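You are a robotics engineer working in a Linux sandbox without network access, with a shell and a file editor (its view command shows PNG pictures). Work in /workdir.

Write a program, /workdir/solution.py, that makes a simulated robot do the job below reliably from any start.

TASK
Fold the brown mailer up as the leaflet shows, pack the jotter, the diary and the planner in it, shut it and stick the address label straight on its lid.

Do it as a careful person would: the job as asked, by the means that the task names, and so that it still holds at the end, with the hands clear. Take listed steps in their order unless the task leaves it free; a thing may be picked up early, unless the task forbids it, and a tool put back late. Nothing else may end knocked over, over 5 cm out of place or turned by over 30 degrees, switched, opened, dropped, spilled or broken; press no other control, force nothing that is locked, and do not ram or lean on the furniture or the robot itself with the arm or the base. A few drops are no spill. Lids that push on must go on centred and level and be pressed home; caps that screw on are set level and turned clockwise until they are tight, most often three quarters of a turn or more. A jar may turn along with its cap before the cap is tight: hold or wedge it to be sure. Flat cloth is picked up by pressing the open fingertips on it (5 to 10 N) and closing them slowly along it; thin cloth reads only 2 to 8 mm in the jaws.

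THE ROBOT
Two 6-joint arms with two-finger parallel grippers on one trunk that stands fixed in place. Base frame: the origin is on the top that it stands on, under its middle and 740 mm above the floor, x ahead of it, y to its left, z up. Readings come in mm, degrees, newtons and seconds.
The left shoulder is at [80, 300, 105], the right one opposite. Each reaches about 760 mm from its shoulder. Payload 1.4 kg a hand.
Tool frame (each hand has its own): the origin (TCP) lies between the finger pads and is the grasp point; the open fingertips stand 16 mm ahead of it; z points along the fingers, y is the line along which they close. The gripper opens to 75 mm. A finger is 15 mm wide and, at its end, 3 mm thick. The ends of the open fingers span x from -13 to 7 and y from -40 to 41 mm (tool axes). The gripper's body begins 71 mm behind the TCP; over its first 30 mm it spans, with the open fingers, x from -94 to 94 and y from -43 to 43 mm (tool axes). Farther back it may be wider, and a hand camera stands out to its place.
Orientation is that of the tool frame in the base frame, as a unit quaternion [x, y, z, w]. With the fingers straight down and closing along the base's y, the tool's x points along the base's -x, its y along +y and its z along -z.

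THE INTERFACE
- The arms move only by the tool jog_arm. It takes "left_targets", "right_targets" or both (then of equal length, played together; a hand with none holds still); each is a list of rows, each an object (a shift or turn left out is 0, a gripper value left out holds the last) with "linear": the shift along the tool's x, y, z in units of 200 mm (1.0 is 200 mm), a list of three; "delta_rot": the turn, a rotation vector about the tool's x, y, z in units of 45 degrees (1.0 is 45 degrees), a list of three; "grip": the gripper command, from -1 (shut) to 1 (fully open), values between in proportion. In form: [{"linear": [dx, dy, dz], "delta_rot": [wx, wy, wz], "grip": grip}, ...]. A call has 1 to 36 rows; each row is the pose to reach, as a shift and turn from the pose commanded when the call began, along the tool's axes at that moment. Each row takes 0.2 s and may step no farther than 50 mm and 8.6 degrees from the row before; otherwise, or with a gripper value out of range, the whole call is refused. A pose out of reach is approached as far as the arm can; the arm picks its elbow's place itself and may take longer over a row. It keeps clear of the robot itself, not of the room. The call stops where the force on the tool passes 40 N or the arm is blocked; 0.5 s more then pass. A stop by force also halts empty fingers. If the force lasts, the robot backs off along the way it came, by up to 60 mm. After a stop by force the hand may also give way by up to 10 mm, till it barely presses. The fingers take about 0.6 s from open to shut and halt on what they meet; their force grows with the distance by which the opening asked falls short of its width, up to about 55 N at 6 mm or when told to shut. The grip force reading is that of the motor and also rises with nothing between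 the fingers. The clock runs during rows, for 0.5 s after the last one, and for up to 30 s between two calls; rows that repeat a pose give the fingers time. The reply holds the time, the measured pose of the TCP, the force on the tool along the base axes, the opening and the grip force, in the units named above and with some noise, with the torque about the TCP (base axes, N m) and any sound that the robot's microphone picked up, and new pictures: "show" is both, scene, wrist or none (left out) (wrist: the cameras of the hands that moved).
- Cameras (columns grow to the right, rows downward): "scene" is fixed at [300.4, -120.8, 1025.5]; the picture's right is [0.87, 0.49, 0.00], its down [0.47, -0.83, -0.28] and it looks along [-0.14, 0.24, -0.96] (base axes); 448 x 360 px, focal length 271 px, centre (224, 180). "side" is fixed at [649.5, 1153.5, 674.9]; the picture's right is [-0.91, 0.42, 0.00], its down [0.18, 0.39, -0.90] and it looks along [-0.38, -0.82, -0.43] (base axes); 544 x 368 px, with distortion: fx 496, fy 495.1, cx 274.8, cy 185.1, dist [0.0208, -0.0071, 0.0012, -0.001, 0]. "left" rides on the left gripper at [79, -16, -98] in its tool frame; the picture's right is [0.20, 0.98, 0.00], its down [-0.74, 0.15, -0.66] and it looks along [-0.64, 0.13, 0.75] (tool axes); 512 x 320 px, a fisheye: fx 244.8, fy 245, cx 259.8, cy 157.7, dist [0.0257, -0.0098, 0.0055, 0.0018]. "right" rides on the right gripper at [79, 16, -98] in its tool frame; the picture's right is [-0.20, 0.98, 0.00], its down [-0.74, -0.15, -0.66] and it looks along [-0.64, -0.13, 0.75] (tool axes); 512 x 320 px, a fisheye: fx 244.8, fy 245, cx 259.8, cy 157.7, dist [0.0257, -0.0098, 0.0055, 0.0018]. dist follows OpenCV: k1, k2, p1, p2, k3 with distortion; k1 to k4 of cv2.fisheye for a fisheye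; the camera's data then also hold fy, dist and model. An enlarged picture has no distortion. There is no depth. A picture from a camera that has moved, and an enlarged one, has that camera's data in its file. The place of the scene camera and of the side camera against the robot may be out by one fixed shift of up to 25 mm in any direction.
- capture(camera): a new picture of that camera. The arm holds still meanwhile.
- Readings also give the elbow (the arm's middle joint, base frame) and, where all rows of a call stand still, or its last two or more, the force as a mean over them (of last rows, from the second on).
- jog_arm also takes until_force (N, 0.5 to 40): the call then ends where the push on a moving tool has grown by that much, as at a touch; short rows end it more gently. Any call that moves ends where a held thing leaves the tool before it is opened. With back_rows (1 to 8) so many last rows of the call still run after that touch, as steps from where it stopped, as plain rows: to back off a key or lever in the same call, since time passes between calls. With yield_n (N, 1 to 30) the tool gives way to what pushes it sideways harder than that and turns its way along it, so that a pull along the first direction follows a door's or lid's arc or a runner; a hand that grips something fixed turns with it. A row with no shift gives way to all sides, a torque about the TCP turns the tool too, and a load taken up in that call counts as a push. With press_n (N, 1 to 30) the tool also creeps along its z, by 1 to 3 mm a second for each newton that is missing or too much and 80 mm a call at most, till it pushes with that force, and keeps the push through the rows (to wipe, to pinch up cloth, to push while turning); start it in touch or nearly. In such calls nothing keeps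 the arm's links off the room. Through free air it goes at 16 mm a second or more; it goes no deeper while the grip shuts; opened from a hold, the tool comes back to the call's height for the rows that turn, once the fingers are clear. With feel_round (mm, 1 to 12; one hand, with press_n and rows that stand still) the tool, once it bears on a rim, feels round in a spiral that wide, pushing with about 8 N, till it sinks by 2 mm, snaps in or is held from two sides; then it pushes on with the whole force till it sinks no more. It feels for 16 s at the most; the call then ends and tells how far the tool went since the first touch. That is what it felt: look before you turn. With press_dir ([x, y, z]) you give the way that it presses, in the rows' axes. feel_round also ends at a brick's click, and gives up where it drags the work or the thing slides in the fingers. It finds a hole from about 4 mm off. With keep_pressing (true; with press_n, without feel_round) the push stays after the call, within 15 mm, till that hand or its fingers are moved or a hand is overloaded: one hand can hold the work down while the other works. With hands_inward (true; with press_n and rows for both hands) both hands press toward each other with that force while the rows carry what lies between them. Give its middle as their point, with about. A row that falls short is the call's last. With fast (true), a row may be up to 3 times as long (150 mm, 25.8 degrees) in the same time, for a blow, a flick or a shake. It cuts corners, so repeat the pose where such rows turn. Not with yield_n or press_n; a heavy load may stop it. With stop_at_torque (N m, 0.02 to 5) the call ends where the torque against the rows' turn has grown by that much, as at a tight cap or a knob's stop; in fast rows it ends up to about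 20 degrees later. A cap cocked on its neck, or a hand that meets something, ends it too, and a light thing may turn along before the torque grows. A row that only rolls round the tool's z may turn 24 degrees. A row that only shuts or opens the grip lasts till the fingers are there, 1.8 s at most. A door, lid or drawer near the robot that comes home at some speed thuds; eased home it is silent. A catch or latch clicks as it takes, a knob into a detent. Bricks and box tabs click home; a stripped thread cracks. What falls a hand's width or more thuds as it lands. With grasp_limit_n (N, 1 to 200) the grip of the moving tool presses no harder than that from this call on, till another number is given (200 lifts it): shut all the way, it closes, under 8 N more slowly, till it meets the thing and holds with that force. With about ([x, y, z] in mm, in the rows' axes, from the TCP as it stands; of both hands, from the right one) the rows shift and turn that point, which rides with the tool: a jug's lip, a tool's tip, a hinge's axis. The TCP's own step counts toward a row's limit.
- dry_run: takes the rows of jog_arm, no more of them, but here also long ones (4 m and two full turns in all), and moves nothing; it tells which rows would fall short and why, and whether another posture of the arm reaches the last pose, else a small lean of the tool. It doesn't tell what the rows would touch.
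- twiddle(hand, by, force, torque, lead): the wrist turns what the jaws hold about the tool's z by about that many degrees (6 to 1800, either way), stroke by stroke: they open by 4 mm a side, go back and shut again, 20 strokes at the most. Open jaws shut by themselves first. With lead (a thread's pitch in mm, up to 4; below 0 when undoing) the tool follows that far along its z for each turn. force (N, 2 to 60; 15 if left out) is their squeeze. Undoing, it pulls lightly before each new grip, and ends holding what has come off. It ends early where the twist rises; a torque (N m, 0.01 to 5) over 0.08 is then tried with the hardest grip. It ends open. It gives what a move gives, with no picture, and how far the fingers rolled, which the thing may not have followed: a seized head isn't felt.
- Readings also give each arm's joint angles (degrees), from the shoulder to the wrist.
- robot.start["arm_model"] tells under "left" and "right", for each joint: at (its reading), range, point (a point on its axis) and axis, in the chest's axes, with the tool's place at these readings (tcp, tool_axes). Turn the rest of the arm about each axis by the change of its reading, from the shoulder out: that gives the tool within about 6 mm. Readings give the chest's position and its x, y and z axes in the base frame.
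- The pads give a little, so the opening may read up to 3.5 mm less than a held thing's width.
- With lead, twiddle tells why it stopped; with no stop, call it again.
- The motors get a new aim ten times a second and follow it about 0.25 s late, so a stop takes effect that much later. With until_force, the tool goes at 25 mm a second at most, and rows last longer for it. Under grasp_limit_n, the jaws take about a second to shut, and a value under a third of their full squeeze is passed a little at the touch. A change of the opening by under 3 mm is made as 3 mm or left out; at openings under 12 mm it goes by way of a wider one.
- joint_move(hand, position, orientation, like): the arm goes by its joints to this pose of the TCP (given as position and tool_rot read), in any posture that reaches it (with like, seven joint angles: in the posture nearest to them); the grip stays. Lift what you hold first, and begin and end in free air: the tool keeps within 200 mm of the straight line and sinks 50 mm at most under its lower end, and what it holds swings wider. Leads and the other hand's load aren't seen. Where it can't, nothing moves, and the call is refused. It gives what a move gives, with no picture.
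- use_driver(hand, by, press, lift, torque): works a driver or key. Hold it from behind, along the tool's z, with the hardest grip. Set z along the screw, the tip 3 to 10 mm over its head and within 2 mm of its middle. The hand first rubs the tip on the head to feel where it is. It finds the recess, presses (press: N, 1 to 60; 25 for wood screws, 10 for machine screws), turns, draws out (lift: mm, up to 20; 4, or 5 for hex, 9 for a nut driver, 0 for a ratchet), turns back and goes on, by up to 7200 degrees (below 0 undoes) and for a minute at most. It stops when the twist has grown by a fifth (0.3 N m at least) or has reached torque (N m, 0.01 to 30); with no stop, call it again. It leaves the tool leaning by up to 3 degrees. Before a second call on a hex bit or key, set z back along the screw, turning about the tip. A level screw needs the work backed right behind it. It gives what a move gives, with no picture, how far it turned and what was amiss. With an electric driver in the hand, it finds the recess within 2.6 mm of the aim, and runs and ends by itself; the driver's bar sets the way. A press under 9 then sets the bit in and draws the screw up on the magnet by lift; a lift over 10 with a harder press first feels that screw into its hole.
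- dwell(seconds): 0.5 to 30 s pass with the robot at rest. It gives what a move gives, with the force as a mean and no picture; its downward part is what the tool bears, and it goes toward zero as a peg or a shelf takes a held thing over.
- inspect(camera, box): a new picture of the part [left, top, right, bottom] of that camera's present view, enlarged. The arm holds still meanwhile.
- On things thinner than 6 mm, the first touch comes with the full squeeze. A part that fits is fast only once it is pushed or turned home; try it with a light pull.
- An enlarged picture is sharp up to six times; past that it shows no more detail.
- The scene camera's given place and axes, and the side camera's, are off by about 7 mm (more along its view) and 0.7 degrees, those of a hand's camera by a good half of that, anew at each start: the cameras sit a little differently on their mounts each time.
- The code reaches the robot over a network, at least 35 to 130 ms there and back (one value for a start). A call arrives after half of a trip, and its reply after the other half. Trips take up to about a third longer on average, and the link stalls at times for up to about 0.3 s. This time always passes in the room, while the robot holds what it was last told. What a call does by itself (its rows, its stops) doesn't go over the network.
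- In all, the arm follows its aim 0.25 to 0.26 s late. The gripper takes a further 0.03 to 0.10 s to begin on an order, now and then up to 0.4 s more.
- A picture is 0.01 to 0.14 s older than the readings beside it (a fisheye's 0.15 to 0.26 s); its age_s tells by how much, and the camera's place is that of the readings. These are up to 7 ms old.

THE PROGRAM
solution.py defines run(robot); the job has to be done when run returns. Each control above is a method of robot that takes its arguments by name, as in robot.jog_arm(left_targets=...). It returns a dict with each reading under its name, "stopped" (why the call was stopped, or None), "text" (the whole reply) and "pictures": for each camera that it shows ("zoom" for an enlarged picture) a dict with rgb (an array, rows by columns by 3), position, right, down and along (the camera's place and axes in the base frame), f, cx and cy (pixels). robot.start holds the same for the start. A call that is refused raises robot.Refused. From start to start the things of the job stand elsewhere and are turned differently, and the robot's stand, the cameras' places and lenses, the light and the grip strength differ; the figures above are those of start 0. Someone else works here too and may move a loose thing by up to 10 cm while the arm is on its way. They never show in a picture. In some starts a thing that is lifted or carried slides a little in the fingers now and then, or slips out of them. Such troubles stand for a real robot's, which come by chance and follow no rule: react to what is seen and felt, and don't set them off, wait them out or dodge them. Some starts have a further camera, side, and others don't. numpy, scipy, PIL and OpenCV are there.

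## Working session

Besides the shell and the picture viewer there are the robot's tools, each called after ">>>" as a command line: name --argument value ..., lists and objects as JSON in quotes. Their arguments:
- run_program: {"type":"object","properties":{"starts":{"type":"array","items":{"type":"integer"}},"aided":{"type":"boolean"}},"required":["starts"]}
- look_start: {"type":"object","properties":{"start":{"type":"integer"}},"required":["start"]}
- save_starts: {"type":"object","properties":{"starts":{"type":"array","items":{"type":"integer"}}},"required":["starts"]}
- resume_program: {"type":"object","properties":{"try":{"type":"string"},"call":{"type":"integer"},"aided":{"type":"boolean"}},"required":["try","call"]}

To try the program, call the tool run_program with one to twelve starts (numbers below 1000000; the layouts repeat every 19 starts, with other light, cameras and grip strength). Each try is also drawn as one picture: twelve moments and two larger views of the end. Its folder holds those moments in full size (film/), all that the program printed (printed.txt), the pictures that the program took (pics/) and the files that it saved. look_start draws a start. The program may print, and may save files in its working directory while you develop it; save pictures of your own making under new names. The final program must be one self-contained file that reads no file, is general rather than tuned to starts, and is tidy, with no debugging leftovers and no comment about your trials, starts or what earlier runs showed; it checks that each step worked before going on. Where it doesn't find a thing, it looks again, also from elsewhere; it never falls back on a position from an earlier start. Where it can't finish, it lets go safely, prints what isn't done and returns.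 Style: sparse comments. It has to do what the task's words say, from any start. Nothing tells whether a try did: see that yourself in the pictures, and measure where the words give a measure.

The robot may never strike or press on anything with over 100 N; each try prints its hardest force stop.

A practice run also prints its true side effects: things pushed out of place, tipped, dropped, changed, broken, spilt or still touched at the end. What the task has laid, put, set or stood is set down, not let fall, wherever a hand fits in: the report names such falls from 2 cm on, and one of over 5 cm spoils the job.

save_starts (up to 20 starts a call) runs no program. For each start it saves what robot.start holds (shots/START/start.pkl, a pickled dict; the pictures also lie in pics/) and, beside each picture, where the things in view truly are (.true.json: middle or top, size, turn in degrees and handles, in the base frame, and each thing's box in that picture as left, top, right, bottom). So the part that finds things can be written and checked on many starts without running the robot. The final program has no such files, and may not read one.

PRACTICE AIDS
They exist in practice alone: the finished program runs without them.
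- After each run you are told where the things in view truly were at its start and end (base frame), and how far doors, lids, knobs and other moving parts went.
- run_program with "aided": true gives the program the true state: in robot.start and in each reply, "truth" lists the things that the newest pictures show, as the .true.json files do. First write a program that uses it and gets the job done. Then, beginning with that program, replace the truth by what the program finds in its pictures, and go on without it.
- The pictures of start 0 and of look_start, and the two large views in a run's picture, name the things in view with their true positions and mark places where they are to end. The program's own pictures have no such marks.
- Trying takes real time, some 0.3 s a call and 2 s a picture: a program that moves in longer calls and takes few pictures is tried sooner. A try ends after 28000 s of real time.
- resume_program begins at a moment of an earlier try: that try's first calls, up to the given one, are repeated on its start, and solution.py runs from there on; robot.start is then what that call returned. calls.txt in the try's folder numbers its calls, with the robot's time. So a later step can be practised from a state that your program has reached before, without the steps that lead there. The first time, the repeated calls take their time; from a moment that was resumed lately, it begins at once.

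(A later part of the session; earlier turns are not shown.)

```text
truly, at the start (base frame, mm): brown mailer middle [216.0, 123.0, 2.0], turned 119.0 degrees; jotter middle [300.0, -150.0, 8.0], turned 106.0 degrees; brown mailer inside top [212.0, 121.0, 3.0], turned 119.0 degrees; diary middle [176.0, -170.0, 8.0], turned 88.0 degrees; planner middle [64.0, -151.0, 8.0], turned 82.0 degrees; address label middle [332.0, 460.0, 75.0], turned 85.0 degrees; spare roller middle [258.0, -350.0, 17.0], turned 90.0 degrees; brown mailer front wall middle [295.0, 168.0, 2.0], turned to 0.0 degrees (shut 90.0, open 0.0); brown mailer right front ear middle [235.0, 273.0, 2.0], turned to -0.0 degrees (shut 90.0, open 0.0); label feeder middle [289.0, 464.0, 38.0], turned 85.0 degrees; brown mailer left front ear middle [354.0, 62.0, 2.0], turned to -0.0 degrees (shut 90.0, open 0.0); brown mailer right outer wall middle [151.0, 237.0, 2.0], turned to -0.0 degrees (shut 90.0, open 0.0); worn roller middle [198.0, -500.0, 99.0], turned 90.0 degrees; brown mailer left inner wall middle [315.0, -53.0, 2.0], turned to 0.0 degrees (shut 90.0, open 0.0); rubber roller middle [198.0, -500.0, 53.0], turned 90.0 degrees; brown mailer right inner wall middle [116.0, 299.0, 2.0], turned to 0.0 degrees (shut 90.0, open 0.0)
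truly, at the end (base frame, mm): brown mailer middle [241.0, 98.0, 2.0], turned 146.0 degrees; jotter middle [245.0, 97.0, 11.0], turned 65.0 degrees; brown mailer inside top [238.0, 95.0, 3.0], turned 146.0 degrees; diary middle [242.0, 102.0, 26.0], turned 57.0 degrees; planner middle [236.0, 108.0, 42.0], turned 58.0 degrees; address label middle [246.0, 97.0, 66.0], turned -33.0 degrees; label feeder middle [289.0, 465.0, 38.0], turned 85.0 degrees; spare roller middle [258.0, -350.0, 17.0], turned 90.0 degrees; rubber roller middle [198.0, -500.0, 145.0], turned 90.0 degrees; worn roller middle [198.0, -500.0, 99.0], turned 90.0 degrees; brown mailer left back ear middle [302.0, 18.0, 32.0], turned to 89.5 degrees (shut 90.0, open 0.0); brown mailer left wall top middle [320.0, 45.0, 67.0], turned to 82.6 degrees (shut 90.0, open 0.0); rubber roller middle [198.0, -500.0, 53.0], turned 90.0 degrees; brown mailer left outer wall middle [322.0, 43.0, 34.0], turned to 89.6 degrees (shut 90.0, open 0.0); brown mailer left inner wall middle [316.0, 47.0, 35.0], turned to 96.7 degrees (shut 90.0, open 0.0); brown mailer left lid wing middle [308.0, 52.0, 41.0], turned to 103.0 degrees (shut 90.0, open 0.0)
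truly, parts that move: brown mailer front wall turns from 90 (shut) to 0 (open) degrees: 0 at the start, 0 to 149.2 on the way, 89.3 at the end; brown mailer right front ear turns from 90 (shut) to 0 (open) degrees: -0 at the start, -31.7 to 158 on the way, 89.5 at the end; brown mailer left front ear turns from 90 (shut) to 0 (open) degrees: -0 at the start, -31.7 to 163.6 on the way, 89.5 at the end; brown mailer right outer wall turns from 90 (shut) to 0 (open) degrees: -0 at the start, -0 to 90.5 on the way, 89.6 at the end; brown mailer left inner wall turns from 90 (shut) to 0 (open) degrees: 0 at the start, 0 to 110.9 on the way, 96.7 at the end; brown mailer right inner wall turns from 90 (shut) to 0 (open) degrees: 0 at the start, 0 to 110.6 on the way, 96.6 at the end; brown mailer left wall top turns from 90 (shut) to 0 (open) degrees: 0 at the start, -0.2 to 83.3 on the way, 82.6 at the end; brown mailer left outer wall turns from 90 (shut) to 0 (open) degrees: -0 at the start, -0 to 90.8 on the way, 89.6 at the end
The mailer is folded, packed, shut and labelled.

start 197: the program ran to its end; ended at 1418 s after 511 calls; force stops 0; side effects: none; picture: runs/092_start197/film.png
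truly, at the start (base frame, mm): brown mailer middle [288.0, 221.0, 2.0], turned 89.0 degrees; jotter middle [296.0, -102.0, 8.0], turned 99.0 degrees; brown mailer inside top [284.0, 221.0, 3.0], turned 89.0 degrees; diary middle [126.0, 10.0, 8.0], turned 69.0 degrees; planner middle [162.0, -106.0, 8.0], turned 127.0 degrees; address label middle [135.0, 531.0, 75.0], turned 84.0 degrees; brown mailer right front ear middle [379.0, 341.0, 2.0], turned to -0.0 degrees (shut 90.0, open 0.0); brown mailer front wall middle [379.0, 219.0, 2.0], turned to -0.0 degrees (shut 90.0, open 0.0); brown mailer right outer wall middle [289.0, 352.0, 2.0], turned to -0.0 degrees (shut 90.0, open 0.0); brown mailer right wall top middle [290.0, 388.0, 2.0], turned to 0.0 degrees (shut 90.0, open 0.0); spare roller middle [258.0, -300.0, 17.0], turned 90.0 degrees; brown mailer right inner wall middle [291.0, 423.0, 2.0], turned to 0.0 degrees (shut 90.0, open 0.0); brown mailer left front ear middle [376.0, 98.0, 2.0], turned to -0.0 degrees (shut 90.0, open 0.0); brown mailer right back ear middle [199.0, 343.0, 2.0], turned to 0.0 degrees (shut 90.0, open 0.0); brown mailer back wall middle [196.0, 222.0, 2.0], turned to -0.0 degrees (shut 90.0, open 0.0); nylon spacer middle [198.0, -450.0, 122.0], turned 90.0 degrees
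truly, at the end (base frame, mm): brown mailer middle [235.0, 101.0, 2.0], turned 141.0 degrees; jotter middle [234.0, 105.0, 11.0], turned 52.0 degrees; brown mailer inside top [233.0, 98.0, 3.0], turned 141.0 degrees; diary middle [237.0, 105.0, 26.0], turned 53.0 degrees; planner middle [238.0, 108.0, 42.0], turned 49.0 degrees; address label middle [232.0, 105.0, 66.0], turned -39.0 degrees; spare roller middle [258.0, -300.0, 17.0], turned 90.0 degrees; spindle nut middle [198.0, -450.0, 191.0], turned 90.0 degrees; steel collar middle [198.0, -450.0, 167.0], turned 90.0 degrees; rubber roller middle [198.0, -450.0, 145.0], turned 90.0 degrees; nylon spacer middle [198.0, -450.0, 122.0], turned 90.0 degrees; worn roller middle [198.0, -450.0, 99.0], turned 90.0 degrees; nylon spacer middle [198.0, -450.0, 76.0], turned 90.0 degrees; rubber roller middle [198.0, -450.0, 53.0], turned 90.0 degrees; brown mailer left wall top middle [310.0, 42.0, 67.0], turned to 80.2 degrees (shut 90.0, open 0.0); brown mailer left back ear middle [289.0, 17.0, 32.0], turned to 89.5 degrees (shut 90.0, open 0.0)
truly, parts that move: brown mailer right front ear turns from 90 (shut) to 0 (open) degrees: -0 at the start, -34.7 to 161 on the way, 89.5 at the end; brown mailer front wall turns from 90 (shut) to 0 (open) degrees: -0 at the start, -0 to 149.9 on the way, 89.3 at the end; brown mailer right outer wall turns from 90 (shut) to 0 (open) degrees: -0 at the start, -0 to 90.6 on the way, 89.6 at the end; brown mailer right wall top turns from 90 (shut) to 0 (open) degrees: 0 at the start, 0 to 83 on the way, 82.9 at the end; brown mailer right inner wall turns from 90 (shut) to 0 (open) degrees: 0 at the start, 0 to 111.1 on the way, 96.5 at the end; brown mailer left front ear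 turns from 90 (shut) to 0 (open) degrees: -0 at the start, -34.7 to 159.8 on the way, 89.5 at the end; brown mailer right back ear turns from 90 (shut) to 0 (open) degrees: 0 at the start, -14.1 to 165.1 on the way, 89.5 at the end; brown mailer back wall turns from 90 (shut) to 0 (open) degrees: -0 at the start, -1 to 148.3 on the way, 91.1 at the end
The mailer is folded, packed, shut and labelled.

start 198: the program ran to its end; ended at 1510 s after 535 calls; force stops 0; side effects: none; picture: runs/092_start198/film.png
truly, at the start (base frame, mm): brown mailer middle [193.0, 184.0, 2.0], turned 98.0 degrees; jotter middle [260.0, -97.0, 8.0], turned 101.0 degrees; brown mailer inside top [189.0, 184.0, 3.0], turned 98.0 degrees; diary middle [144.0, -147.0, 8.0], turned 116.0 degrees; planner middle [15.0, -160.0, 8.0], turned 57.0 degrees; address label middle [156.0, 511.0, 75.0], turned 91.0 degrees; brown mailer right front ear middle [265.0, 317.0, 2.0], turned to -0.0 degrees (shut 90.0, open 0.0); brown mailer front wall middle [283.0, 197.0, 2.0], turned to 0.0 degrees (shut 90.0, open 0.0); spare roller middle [208.0, -300.0, 17.0], turned 90.0 degrees; brown mailer right outer wall middle [175.0, 314.0, 2.0], turned to -0.0 degrees (shut 90.0, open 0.0); brown mailer right wall top middle [170.0, 350.0, 2.0], turned to 0.0 degrees (shut 90.0, open 0.0); brown mailer left front ear middle [299.0, 77.0, 2.0], turned to -0.0 degrees (shut 90.0, open 0.0); brown mailer right inner wall middle [165.0, 385.0, 2.0], turned to 0.0 degrees (shut 90.0, open 0.0); nylon spacer middle [148.0, -450.0, 122.0], turned 90.0 degrees; rubber roller middle [148.0, -450.0, 145.0], turned 90.0 degrees; worn roller middle [148.0, -450.0, 99.0], turned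 90.0 degrees
truly, at the end (base frame, mm): brown mailer middle [233.0, 90.0, 2.0], turned 151.0 degrees; jotter middle [236.0, 97.0, 11.0], turned 63.0 degrees; brown mailer inside top [231.0, 86.0, 3.0], turned 151.0 degrees; diary middle [240.0, 95.0, 26.0], turned 60.0 degrees; planner middle [239.0, 95.0, 42.0], turned -118.0 degrees; address label middle [233.0, 87.0, 66.0], turned -31.0 degrees; spare roller middle [208.0, -300.0, 17.0], turned 90.0 degrees; brown mailer left back ear middle [301.0, 16.0, 32.0], turned to 89.5 degrees (shut 90.0, open 0.0); brown mailer left wall top middle [316.0, 44.0, 67.0], turned to 80.6 degrees (shut 90.0, open 0.0); spindle nut middle [148.0, -450.0, 191.0], turned 90.0 degrees; bronze bush middle [148.0, -450.0, 178.0], turned 90.0 degrees; steel collar middle [148.0, -450.0, 167.0], turned 90.0 degrees; rubber roller middle [148.0, -450.0, 145.0], turned 90.0 degrees; nylon spacer middle [148.0, -450.0, 122.0], turned 90.0 degrees; brown mailer left outer wall middle [319.0, 43.0, 34.0], turned to 89.6 degrees (shut 90.0, open 0.0); label feeder middle [114.0, 511.0, 38.0], turned 91.0 degrees
truly, parts that move: brown mailer right front ear turns from 90 (shut) to 0 (open) degrees: -0 at the start, -30.1 to 162.8 on the way, 89.5 at the end; brown mailer front wall turns from 90 (shut) to 0 (open) degrees: 0 at the start, 0 to 148.9 on the way, 89.3 at the end; brown mailer right outer wall turns from 90 (shut) to 0 (open) degrees: -0 at the start, -0 to 90.6 on the way, 89.6 at the end; brown mailer right wall top turns from 90 (shut) to 0 (open) degrees: 0 at the start, -0.1 to 80.8 on the way, 80.7 at the end; brown mailer left front ear turns from 90 (shut) to 0 (open) degrees: -0 at the start, -30.1 to 164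 on the way, 89.5 at the end; brown mailer right inner wall turns from 90 (shut) to 0 (open) degrees: 0 at the start, 0 to 111.3 on the way, 98.5 at the end; brown mailer left outer wall turns from 90 (shut) to 0 (open) degrees: -0 at the start, -0 to 90.9 on the way, 89.6 at the end; brown mailer back wall turns from 90 (shut) to 0 (open) degrees: -0 at the start, -1.2 to 148.2 on the way, 91 at the end
The mailer is folded, packed, shut and labelled.

start 199: the program ran to its end; ended at 1562 s after 562 calls; force stops 0; side effects: none; picture: runs/092_start199/film.png
truly, at the start (base frame, mm): brown mailer middle [257.0, 202.0, 2.0], turned 94.0 degrees; jotter middle [284.0, -107.0, 8.0], turned 90.0 degrees; brown mailer inside top [253.0, 202.0, 3.0], turned 94.0 degrees; diary middle [173.0, -138.0, 8.0], turned 80.0 degrees; planner middle [7.0, -160.0, 8.0], turned 92.0 degrees; address label middle [253.0, 509.0, 75.0], turned 85.0 degrees; brown mailer right front ear middle [338.0, 330.0, 2.0], turned to -0.0 degrees (shut 90.0, open 0.0); brown mailer front wall middle [348.0, 209.0, 2.0], turned to -0.0 degrees (shut 90.0, open 0.0); brown mailer right outer wall middle [247.0, 333.0, 2.0], turned to -0.0 degrees (shut 90.0, open 0.0); brown mailer right wall top middle [244.0, 369.0, 2.0], turned to 0.0 degrees (shut 90.0, open 0.0); spare roller middle [208.0, -300.0, 17.0], turned 90.0 degrees; brown mailer right inner wall middle [241.0, 404.0, 2.0], turned to 0.0 degrees (shut 90.0, open 0.0); brown mailer left front ear middle [357.0, 89.0, 2.0], turned to -0.0 degrees (shut 90.0, open 0.0); brown mailer right back ear middle [158.0, 316.0, 2.0], turned to 0.0 degrees (shut 90.0, open 0.0); brown mailer back wall middle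 [166.0, 195.0, 2.0], turned to -0.0 degrees (shut 90.0, open 0.0); brown mailer left outer wall middle [267.0, 72.0, 2.0], turned to -0.0 degrees (shut 90.0, open 0.0)
truly, at the end (base frame, mm): brown mailer middle [213.0, 91.0, 2.0], turned 139.0 degrees; jotter middle [213.0, 97.0, 11.0], turned 53.0 degrees; brown mailer inside top [210.0, 88.0, 3.0], turned 139.0 degrees; diary middle [222.0, 88.0, 26.0], turned -129.0 degrees; planner middle [216.0, 94.0, 42.0], turned 49.0 degrees; address label middle [214.0, 92.0, 66.0], turned -40.0 degrees; label feeder middle [210.0, 513.0, 38.0], turned 85.0 degrees; spare roller middle [208.0, -300.0, 17.0], turned 90.0 degrees; brown mailer left wall top middle [285.0, 29.0, 67.0], turned to 81.2 degrees (shut 90.0, open 0.0); brown mailer left back ear middle [264.0, 4.0, 32.0], turned to 89.5 degrees (shut 90.0, open 0.0); spindle nut middle [148.0, -450.0, 191.0], turned 90.0 degrees; bronze bush middle [148.0, -450.0, 178.0], turned 90.0 degrees; steel collar middle [148.0, -450.0, 167.0], turned 90.0 degrees; brown mailer left outer wall middle [287.0, 26.0, 34.0], turned to 89.6 degrees (shut 90.0, open 0.0); rubber roller middle [148.0, -450.0, 145.0], turned 90.0 degrees; nylon spacer middle [148.0, -450.0, 122.0], turned 90.0 degrees
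truly, parts that move: brown mailer right front ear turns from 90 (shut) to 0 (open) degrees: -0 at the start, -29.7 to 167.2 on the way, 89.6 at the end; brown mailer front wall turns from 90 (shut) to 0 (open) degrees: -0 at the start, -0 to 148.8 on the way, 89.4 at the end; brown mailer right outer wall turns from 90 (shut) to 0 (open) degrees: -0 at the start, -0.1 to 90.6 on the way, 89.6 at the end; brown mailer right wall top turns from 90 (shut) to 0 (open) degrees: 0 at the start, -0.1 to 80.9 on the way, 80.9 at the end; brown mailer right inner wall turns from 90 (shut) to 0 (open) degrees: 0 at the start, 0 to 111.9 on the way, 98.4 at the end; brown mailer left front ear turns from 90 (shut) to 0 (open) degrees: -0 at the start, -29.7 to 164.5 on the way, 89.5 at the end; brown mailer right back ear turns from 90 (shut) to 0 (open) degrees: 0 at the start, -13.5 to 164.2 on the way, 89.5 at the end; brown mailer back wall turns from 90 (shut) to 0 (open) degrees: -0 at the start, -1.4 to 148.1 on the way, 91 at the end
The mailer is folded, packed, shut and labelled.

start 200: the program ran to its end; ended at 1408 s after 504 calls; force stops 0; side effects: none; picture: runs/092_start200/film.png
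truly, at the start (base frame, mm): brown mailer middle [219.0, 213.0, 2.0], turned 93.0 degrees; jotter middle [268.0, -135.0, 8.0], turned 68.0 degrees; brown mailer inside top [215.0, 213.0, 3.0], turned 93.0 degrees; diary middle [149.0, -94.0, 8.0], turned 77.0 degrees; planner middle [39.0, -91.0, 8.0], turned 91.0 degrees; address label middle [281.0, 514.0, 75.0], turned 90.0 degrees; brown mailer right front ear middle [302.0, 339.0, 2.0], turned to -0.0 degrees (shut 90.0, open 0.0); brown mailer front wall middle [310.0, 218.0, 2.0], turned to 0.0 degrees (shut 90.0, open 0.0); spare roller middle [208.0, -300.0, 17.0], turned 90.0 degrees; brown mailer right outer wall middle [211.0, 344.0, 2.0], turned to -0.0 degrees (shut 90.0, open 0.0); brown mailer right wall top middle [209.0, 380.0, 2.0], turned to 0.0 degrees (shut 90.0, open 0.0); brown mailer left front ear middle [316.0, 97.0, 2.0], turned to -0.0 degrees (shut 90.0, open 0.0); brown mailer right inner wall middle [207.0, 415.0, 2.0], turned to 0.0 degrees (shut 90.0, open 0.0); label feeder middle [238.0, 514.0, 38.0], turned 90.0 degrees; rubber roller middle [148.0, -450.0, 145.0], turned 90.0 degrees; worn roller middle [148.0, -450.0, 99.0], turned 90.0 degrees
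truly, at the end (base frame, mm): brown mailer middle [233.0, 103.0, 2.0], turned 149.0 degrees; jotter middle [235.0, 107.0, 11.0], turned 58.0 degrees; brown mailer inside top [231.0, 99.0, 3.0], turned 149.0 degrees; diary middle [235.0, 109.0, 26.0], turned 60.0 degrees; planner middle [235.0, 107.0, 42.0], turned 59.0 degrees; address label middle [232.0, 104.0, 66.0], turned -32.0 degrees; label feeder middle [238.0, 514.0, 38.0], turned 90.0 degrees; spare roller middle [208.0, -300.0, 17.0], turned 90.0 degrees; spindle nut middle [148.0, -450.0, 191.0], turned 90.0 degrees; brown mailer left back ear middle [297.0, 26.0, 32.0], turned to 89.5 degrees (shut 90.0, open 0.0); steel collar middle [148.0, -450.0, 167.0], turned 90.0 degrees; brown mailer left wall top middle [314.0, 53.0, 67.0], turned to 83.4 degrees (shut 90.0, open 0.0); rubber roller middle [148.0, -450.0, 145.0], turned 90.0 degrees; worn roller middle [148.0, -450.0, 99.0], turned 90.0 degrees; brown mailer left outer wall middle [317.0, 51.0, 34.0], turned to 89.6 degrees (shut 90.0, open 0.0); brown mailer left inner wall middle [311.0, 55.0, 35.0], turned to 95.9 degrees (shut 90.0, open 0.0)
truly, parts that move: brown mailer right front ear turns from 90 (shut) to 0 (open) degrees: -0 at the start, -30 to 163.4 on the way, 89.5 at the end; brown mailer front wall turns from 90 (shut) to 0 (open) degrees: 0 at the start, 0 to 148.8 on the way, 89.4 at the end; brown mailer right outer wall turns from 90 (shut) to 0 (open) degrees: -0 at the start, -0 to 90.6 on the way, 89.6 at the end; brown mailer right wall top turns from 90 (shut) to 0 (open) degrees: 0 at the start, -0.1 to 80.8 on the way, 80.8 at the end; brown mailer left front ear turns from 90 (shut) to 0 (open) degrees: -0 at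 the start, -30 to 162.7 on the way, 89.5 at the end; brown mailer right inner wall turns from 90 (shut) to 0 (open) degrees: 0 at the start, -0.1 to 111.2 on the way, 98.5 at the end; brown mailer left outer wall turns from 90 (shut) to 0 (open) degrees: -0 at the start, -0 to 90.8 on the way, 89.6 at the end; brown mailer left wall top turns from 90 (shut) to 0 (open) degrees: 0 at the start, -0.1 to 84.3 on the way, 83.4 at the end
The mailer is folded, packed, shut and labelled.

start 201: the program ran to its end; ended at 1418 s after 535 calls; force stops 0; side effects: none; picture: runs/092_start201/film.png
truly, at the start (base frame, mm): brown mailer middle [262.0, 120.0, 2.0], turned 89.0 degrees; jotter middle [304.0, -189.0, 8.0], turned 109.0 degrees; brown mailer inside top [258.0, 120.0, 3.0], turned 89.0 degrees; diary middle [186.0, -187.0, 8.0], turned 75.0 degrees; planner middle [99.0, -70.0, 8.0], turned 92.0 degrees; address label middle [305.0, 462.0, 75.0], turned 79.0 degrees; brown mailer right front ear middle [354.0, 240.0, 2.0], turned to -0.0 degrees (shut 90.0, open 0.0); brown mailer right wall top middle [265.0, 287.0, 2.0], turned to 0.0 degrees (shut 90.0, open 0.0); brown mailer right inner wall middle [266.0, 322.0, 2.0], turned to 0.0 degrees (shut 90.0, open 0.0); brown mailer right outer wall middle [264.0, 251.0, 2.0], turned to -0.0 degrees (shut 90.0, open 0.0); spare roller middle [258.0, -350.0, 17.0], turned 90.0 degrees; brown mailer front wall middle [353.0, 118.0, 2.0], turned to 0.0 degrees (shut 90.0, open 0.0); label feeder middle [263.0, 470.0, 38.0], turned 79.0 degrees; brown mailer right back ear middle [174.0, 243.0, 2.0], turned to 0.0 degrees (shut 90.0, open 0.0); rubber roller middle [198.0, -500.0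, 145.0], turned 90.0 degrees; worn roller middle [198.0, -500.0, 99.0], turned 90.0 degrees
truly, at the end (base frame, mm): brown mailer middle [243.0, 101.0, 2.0], turned 148.0 degrees; jotter middle [248.0, 105.0, 11.0], turned 62.0 degrees; brown mailer inside top [240.0, 98.0, 3.0], turned 148.0 degrees; diary middle [246.0, 106.0, 26.0], turned 60.0 degrees; planner middle [247.0, 104.0, 42.0], turned 60.0 degrees; address label middle [245.0, 101.0, 66.0], turned -31.0 degrees; label feeder middle [263.0, 470.0, 38.0], turned 79.0 degrees; spare roller middle [258.0, -350.0, 17.0], turned 90.0 degrees; spindle nut middle [198.0, -500.0, 191.0], turned 90.0 degrees; bronze bush middle [198.0, -500.0, 178.0], turned 90.0 degrees; steel collar middle [198.0, -500.0, 167.0], turned 90.0 degrees; brown mailer left back ear middle [306.0, 23.0, 32.0], turned to 89.5 degrees (shut 90.0, open 0.0); brown mailer left wall top middle [323.0, 51.0, 67.0], turned to 82.2 degrees (shut 90.0, open 0.0); rubber roller middle [198.0, -500.0, 145.0], turned 90.0 degrees; worn roller middle [198.0, -500.0, 99.0], turned 90.0 degrees; brown mailer left outer wall middle [326.0, 49.0, 34.0], turned to 89.6 degrees (shut 90.0, open 0.0)
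truly, parts that move: brown mailer right front ear turns from 90 (shut) to 0 (open) degrees: -0 at the start, -28.4 to 161 on the way, 89.5 at the end; brown mailer right wall top turns from 90 (shut) to 0 (open) degrees: 0 at the start, 0 to 84.5 on the way, 84.3 at the end; brown mailer right inner wall turns from 90 (shut) to 0 (open) degrees: 0 at the start, 0 to 104.7 on the way, 95.1 at the end; brown mailer right outer wall turns from 90 (shut) to 0 (open) degrees: -0 at the start, -0 to 90.6 on the way, 89.6 at the end; brown mailer front wall turns from 90 (shut) to 0 (open) degrees: 0 at the start, 0 to 148.5 on the way, 89.3 at the end; brown mailer right back ear turns from 90 (shut) to 0 (open) degrees: 0 at the start, -15 to 165.8 on the way, 89.5 at the end; brown mailer left inner wall turns from 90 (shut) to 0 (open) degrees: 0 at the start, 0 to 107.1 on the way, 97.1 at the end; brown mailer left wall top turns from 90 (shut) to 0 (open) degrees: 0 at the start, -0.1 to 82.2 on the way, 82.2 at the end
The mailer is folded, packed, shut and labelled.

start 202: the program ran to its end; ended at 1406 s after 532 calls; force stops 0; side effects: none; picture: runs/092_start202/film.png
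truly, at the start (base frame, mm): brown mailer middle [265.0, 202.0, 2.0], turned 98.0 degrees; jotter middle [298.0, -125.0, 8.0], turned 80.0 degrees; brown mailer inside top [261.0, 202.0, 3.0], turned 98.0 degrees; diary middle [114.0, -23.0, 8.0], turned 87.0 degrees; planner middle [146.0, -182.0, 8.0], turned 92.0 degrees; address label middle [141.0, 469.0, 75.0], turned 60.0 degrees; brown mailer right front ear middle [337.0, 335.0, 2.0], turned to -0.0 degrees (shut 90.0, open 0.0); brown mailer front wall middle [355.0, 215.0, 2.0], turned to 0.0 degrees (shut 90.0, open 0.0); spare roller middle [258.0, -300.0, 17.0], turned 90.0 degrees; brown mailer right outer wall middle [246.0, 332.0, 2.0], turned to -0.0 degrees (shut 90.0, open 0.0); brown mailer right wall top middle [241.0, 368.0, 2.0], turned to 0.0 degrees (shut 90.0, open 0.0); brown mailer right inner wall middle [236.0, 402.0, 2.0], turned to 0.0 degrees (shut 90.0, open 0.0); brown mailer left front ear middle [371.0, 95.0, 2.0], turned to -0.0 degrees (shut 90.0, open 0.0); rubber roller middle [198.0, -450.0, 145.0], turned 90.0 degrees; worn roller middle [198.0, -450.0, 99.0], turned 90.0 degrees; rubber roller middle [198.0, -450.0, 53.0], turned 90.0 degrees
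truly, at the end (base frame, mm): brown mailer middle [226.0, 99.0, 2.0], turned 148.0 degrees; jotter middle [227.0, 102.0, 11.0], turned 58.0 degrees; brown mailer inside top [224.0, 96.0, 3.0], turned 148.0 degrees; diary middle [226.0, 105.0, 26.0], turned 58.0 degrees; planner middle [226.0, 105.0, 42.0], turned 57.0 degrees; address label middle [226.0, 96.0, 66.0], turned -34.0 degrees; spare roller middle [258.0, -300.0, 17.0], turned 90.0 degrees; rubber roller middle [198.0, -450.0, 145.0], turned 90.0 degrees; worn roller middle [198.0, -450.0, 99.0], turned 90.0 degrees; rubber roller middle [198.0, -450.0, 53.0], turned 90.0 degrees; brown mailer left back ear middle [290.0, 21.0, 32.0], turned to 89.5 degrees (shut 90.0, open 0.0); brown mailer left wall top middle [307.0, 48.0, 67.0], turned to 80.0 degrees (shut 90.0, open 0.0); label feeder middle [104.0, 491.0, 38.0], turned 60.0 degrees; brown mailer left outer wall middle [310.0, 46.0, 34.0], turned to 89.7 degrees (shut 90.0, open 0.0); brown mailer left inner wall middle [304.0, 50.0, 36.0], turned to 99.2 degrees (shut 90.0, open 0.0); brown mailer left lid wing middle [295.0, 55.0, 41.0], turned to 103.0 degrees (shut 90.0, open 0.0)
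truly, parts that move: brown mailer right front ear turns from 90 (shut) to 0 (open) degrees: -0 at the start, -29.9 to 160.4 on the way, 89.5 at the end; brown mailer front wall turns from 90 (shut) to 0 (open) degrees: 0 at the start, 0 to 148.8 on the way, 89.3 at the end; brown mailer right outer wall turns from 90 (shut) to 0 (open) degrees: -0 at the start, -0 to 90.6 on the way, 89.6 at the end; brown mailer right wall top turns from 90 (shut) to 0 (open) degrees: 0 at the start, 0 to 82.4 on the way, 82.4 at the end; brown mailer right inner wall turns from 90 (shut) to 0 (open) degrees: 0 at the start, 0 to 108.8 on the way, 96.9 at the end; brown mailer left front ear turns from 90 (shut) to 0 (open) degrees: -0 at the start, -29.9 to 163.3 on the way, 89.5 at the end; brown mailer left inner wall turns from 90 (shut) to 0 (open) degrees: 0 at the start, 0 to 101.5 on the way, 99.2 at the end; brown mailer left wall top turns from 90 (shut) to 0 (open) degrees: 0 at the start, 0 to 80.8 on the way, 80 at the end
The mailer is folded, packed, shut and labelled.

start 203: the program ran to its end; ended at 1282 s after 461 calls; force stops 3, the hardest at 49 N; side effects: none; picture: runs/092_start203/film.png
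truly, at the start (base frame, mm): brown mailer middle [225.0, 146.0, 2.0], turned 63.0 degrees; jotter middle [309.0, -163.0, 8.0], turned 114.0 degrees; brown mailer inside top [222.0, 148.0, 3.0], turned 63.0 degrees; diary middle [193.0, -162.0, 8.0], turned 112.0 degrees; planner middle [48.0, -132.0, 8.0], turned 107.0 degrees; address label middle [215.0, 479.0, 75.0], turned 105.0 degrees; brown mailer right inner wall middle [316.0, 327.0, 2.0], turned to 0.0 degrees (shut 90.0, open 0.0); brown mailer right front ear middle [360.0, 214.0, 2.0], turned to -0.0 degrees (shut 90.0, open 0.0); brown mailer right wall top middle [300.0, 295.0, 2.0], turned to 0.0 degrees (shut 90.0, open 0.0); brown mailer right outer wall middle [284.0, 263.0, 2.0], turned to -0.0 degrees (shut 90.0, open 0.0); spare roller middle [258.0, -350.0, 17.0], turned 90.0 degrees; brown mailer right back ear middle [199.0, 295.0, 2.0], turned to 0.0 degrees (shut 90.0, open 0.0); brown mailer front wall middle [307.0, 105.0, 2.0], turned to 0.0 degrees (shut 90.0, open 0.0); rubber roller middle [198.0, -500.0, 145.0], turned 90.0 degrees; worn roller middle [198.0, -500.0, 99.0], turned 90.0 degrees; rubber roller middle [198.0, -500.0, 53.0], turned 90.0 degrees
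truly, at the end (base frame, mm): brown mailer middle [324.0, 142.0, 2.0], turned 111.0 degrees; jotter middle [344.0, 99.0, 11.0], turned 21.0 degrees; brown mailer inside top [320.0, 140.0, 3.0], turned 111.0 degrees; diary middle [328.0, 140.0, 27.0], turned 22.0 degrees; planner middle [312.0, 176.0, 27.0], turned 22.0 degrees; address label middle [215.0, 479.0, 75.0], turned 105.0 degrees; spare roller middle [258.0, -350.0, 17.0], turned 90.0 degrees; label feeder middle [174.0, 469.0, 38.0], turned 105.0 degrees; brown mailer right front ear middle [320.0, 242.0, 33.0], turned to 89.5 degrees (shut 90.0, open 0.0); brown mailer left wall top middle [358.0, 53.0, 67.0], turned to 83.6 degrees (shut 90.0, open 0.0); brown mailer right wall top middle [289.0, 230.0, 67.0], turned to 81.8 degrees (shut 90.0, open 0.0); rubber roller middle [198.0, -500.0, 145.0], turned 90.0 degrees; brown mailer left outer wall middle [359.0, 50.0, 34.0], turned to 89.6 degrees (shut 90.0, open 0.0); brown mailer right outer wall middle [288.0, 234.0, 34.0], turned to 89.6 degrees (shut 90.0, open 0.0); brown mailer left front ear middle [389.0, 65.0, 33.0], turned to 89.5 degrees (shut 90.0, open 0.0); brown mailer right lid wing middle [296.0, 220.0, 50.0], turned to 98.7 degrees (shut 90.0, open 0.0)
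truly, parts that move: brown mailer right inner wall turns from 90 (shut) to 0 (open) degrees: 0 at the start, 0 to 110.5 on the way, 97.5 at the end; brown mailer right front ear turns from 90 (shut) to 0 (open) degrees: -0 at the start, -29.2 to 163.1 on the way, 89.5 at the end; brown mailer right wall top turns from 90 (shut) to 0 (open) degrees: 0 at the start, -0.1 to 81.8 on the way, 81.8 at the end; brown mailer right outer wall turns from 90 (shut) to 0 (open) degrees: -0 at the start, -0 to 90.6 on the way, 89.6 at the end; brown mailer right back ear turns from 90 (shut) to 0 (open) degrees: 0 at the start, -14.3 to 162.6 on the way, 89.5 at the end; brown mailer front wall turns from 90 (shut) to 0 (open) degrees: 0 at the start, 0 to 148.7 on the way, 89.5 at the end; brown mailer left front ear turns from 90 (shut) to 0 (open) degrees: -0 at the start, -29.2 to 162.1 on the way, 89.5 at the end; brown mailer left outer wall turns from 90 (shut) to 0 (open) degrees: -0 at the start, -0 to 90.6 on the way, 89.6 at the end
Stopped: the left arm: stopped in row 10 (left hand): the force on the tool passed its limit at 42 N (the readings are from after the stop); the commanded pose is now the measured one. Not done: shutting the lid, sticking the label on.

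start 204: the program ran to its end; ended at 1380 s after 495 calls; force stops 0; side effects: none; picture: runs/092_start204/film.png
truly, at the start (base frame, mm): brown mailer middle [283.0, 122.0, 2.0], turned 88.0 degrees; jotter middle [299.0, -169.0, 8.0], turned 81.0 degrees; brown mailer inside top [279.0, 122.0, 3.0], turned 88.0 degrees; diary middle [191.0, -157.0, 8.0], turned 87.0 degrees; planner middle [39.0, -104.0, 8.0], turned 64.0 degrees; address label middle [192.0, 459.0, 75.0], turned 118.0 degrees; brown mailer right front ear middle [378.0, 239.0, 2.0], turned to -0.0 degrees (shut 90.0, open 0.0); brown mailer right wall top middle [289.0, 288.0, 2.0], turned to 0.0 degrees (shut 90.0, open 0.0); brown mailer right inner wall middle [291.0, 324.0, 2.0], turned to 0.0 degrees (shut 90.0, open 0.0); brown mailer right outer wall middle [288.0, 252.0, 2.0], turned to -0.0 degrees (shut 90.0, open 0.0); spare roller middle [258.0, -350.0, 17.0], turned 90.0 degrees; brown mailer front wall middle [374.0, 118.0, 2.0], turned to 0.0 degrees (shut 90.0, open 0.0); brown mailer right back ear middle [197.0, 246.0, 2.0], turned to 0.0 degrees (shut 90.0, open 0.0); brown mailer left inner wall middle [274.0, -80.0, 2.0], turned to 0.0 degrees (shut 90.0, open 0.0); nylon spacer middle [198.0, -500.0, 122.0], turned 90.0 degrees; rubber roller middle [198.0, -500.0, 145.0], turned 90.0 degrees
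truly, at the end (base frame, mm): brown mailer middle [230.0, 96.0, 2.0], turned 149.0 degrees; jotter middle [231.0, 99.0, 11.0], turned 59.0 degrees; brown mailer inside top [228.0, 93.0, 3.0], turned 149.0 degrees; diary middle [234.0, 99.0, 26.0], turned -120.0 degrees; planner middle [233.0, 98.0, 42.0], turned -121.0 degrees; address label middle [229.0, 99.0, 66.0], turned -29.0 degrees; spare roller middle [258.0, -350.0, 17.0], turned 90.0 degrees; label feeder middle [154.0, 439.0, 38.0], turned 118.0 degrees; rubber roller middle [198.0, -500.0, 145.0], turned 90.0 degrees; nylon spacer middle [198.0, -500.0, 122.0], turned 90.0 degrees; worn roller middle [198.0, -500.0, 99.0], turned 90.0 degrees; nylon spacer middle [198.0, -500.0, 76.0], turned 90.0 degrees; brown mailer left back ear middle [295.0, 19.0, 32.0], turned to 89.5 degrees (shut 90.0, open 0.0); brown mailer left wall top middle [312.0, 47.0, 67.0], turned to 81.5 degrees (shut 90.0, open 0.0); rubber roller middle [198.0, -500.0, 53.0], turned 90.0 degrees; brown mailer left outer wall middle [315.0, 45.0, 34.0], turned to 89.6 degrees (shut 90.0, open 0.0)
truly, parts that move: brown mailer right front ear turns from 90 (shut) to 0 (open) degrees: -0 at the start, -34.5 to 161.6 on the way, 89.5 at the end; brown mailer right wall top turns from 90 (shut) to 0 (open) degrees: 0 at the start, 0 to 82.5 on the way, 82.5 at the end; brown mailer right inner wall turns from 90 (shut) to 0 (open) degrees: 0 at the start, 0 to 98.6 on the way, 96.8 at the end; brown mailer right outer wall turns from 90 (shut) to 0 (open) degrees: -0 at the start, -0 to 90.6 on the way, 89.6 at the end; brown mailer front wall turns from 90 (shut) to 0 (open) degrees: 0 at the start, 0 to 149.8 on the way, 89.3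 at the end; brown mailer right back ear turns from 90 (shut) to 0 (open) degrees: 0 at the start, -14 to 167 on the way, 89.5 at the end; brown mailer left inner wall turns from 90 (shut) to 0 (open) degrees: 0 at the start, 0 to 109.8 on the way, 97.8 at the end; brown mailer left wall top turns from 90 (shut) to 0 (open) degrees: 0 at the start, 0 to 81.6 on the way, 81.5 at the end
The mailer is folded, packed, shut and labelled.
```

```bash
cd /workdir; cat runs/092_start195/printed.txt | tail -20; cat runs/092_start203/printed.txt | tail -20; wc -l src/*.py
```

```text
Stopped: the tabs of a side wall do not click home. Not done: folding the side walls, packing the books, shutting the lid, sticking the label on.
Stopped: the left arm: stopped in row 10 (left hand): the force on the tool passed its limit at 42 N (the readings are from after the stop); the commanded pose is now the measured one. Not done: shutting the lid, sticking the label on.
   233 src/arm.py
   224 src/arm0.py
   107 src/base.py
    59 src/camera.py
    73 src/clear.py
    46 src/dev.py
    38 src/dev1.py
   145 src/dev2.py
   106 src/eyes.py
   178 src/fit.py
  1013 src/job.py
    62 src/kin.py
    86 src/mailer.py
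    13 src/main.py
    89 src/match.py
     1 src/model.py
    43 src/oldkin.py
    63 src/solids.py
  2579 total
```

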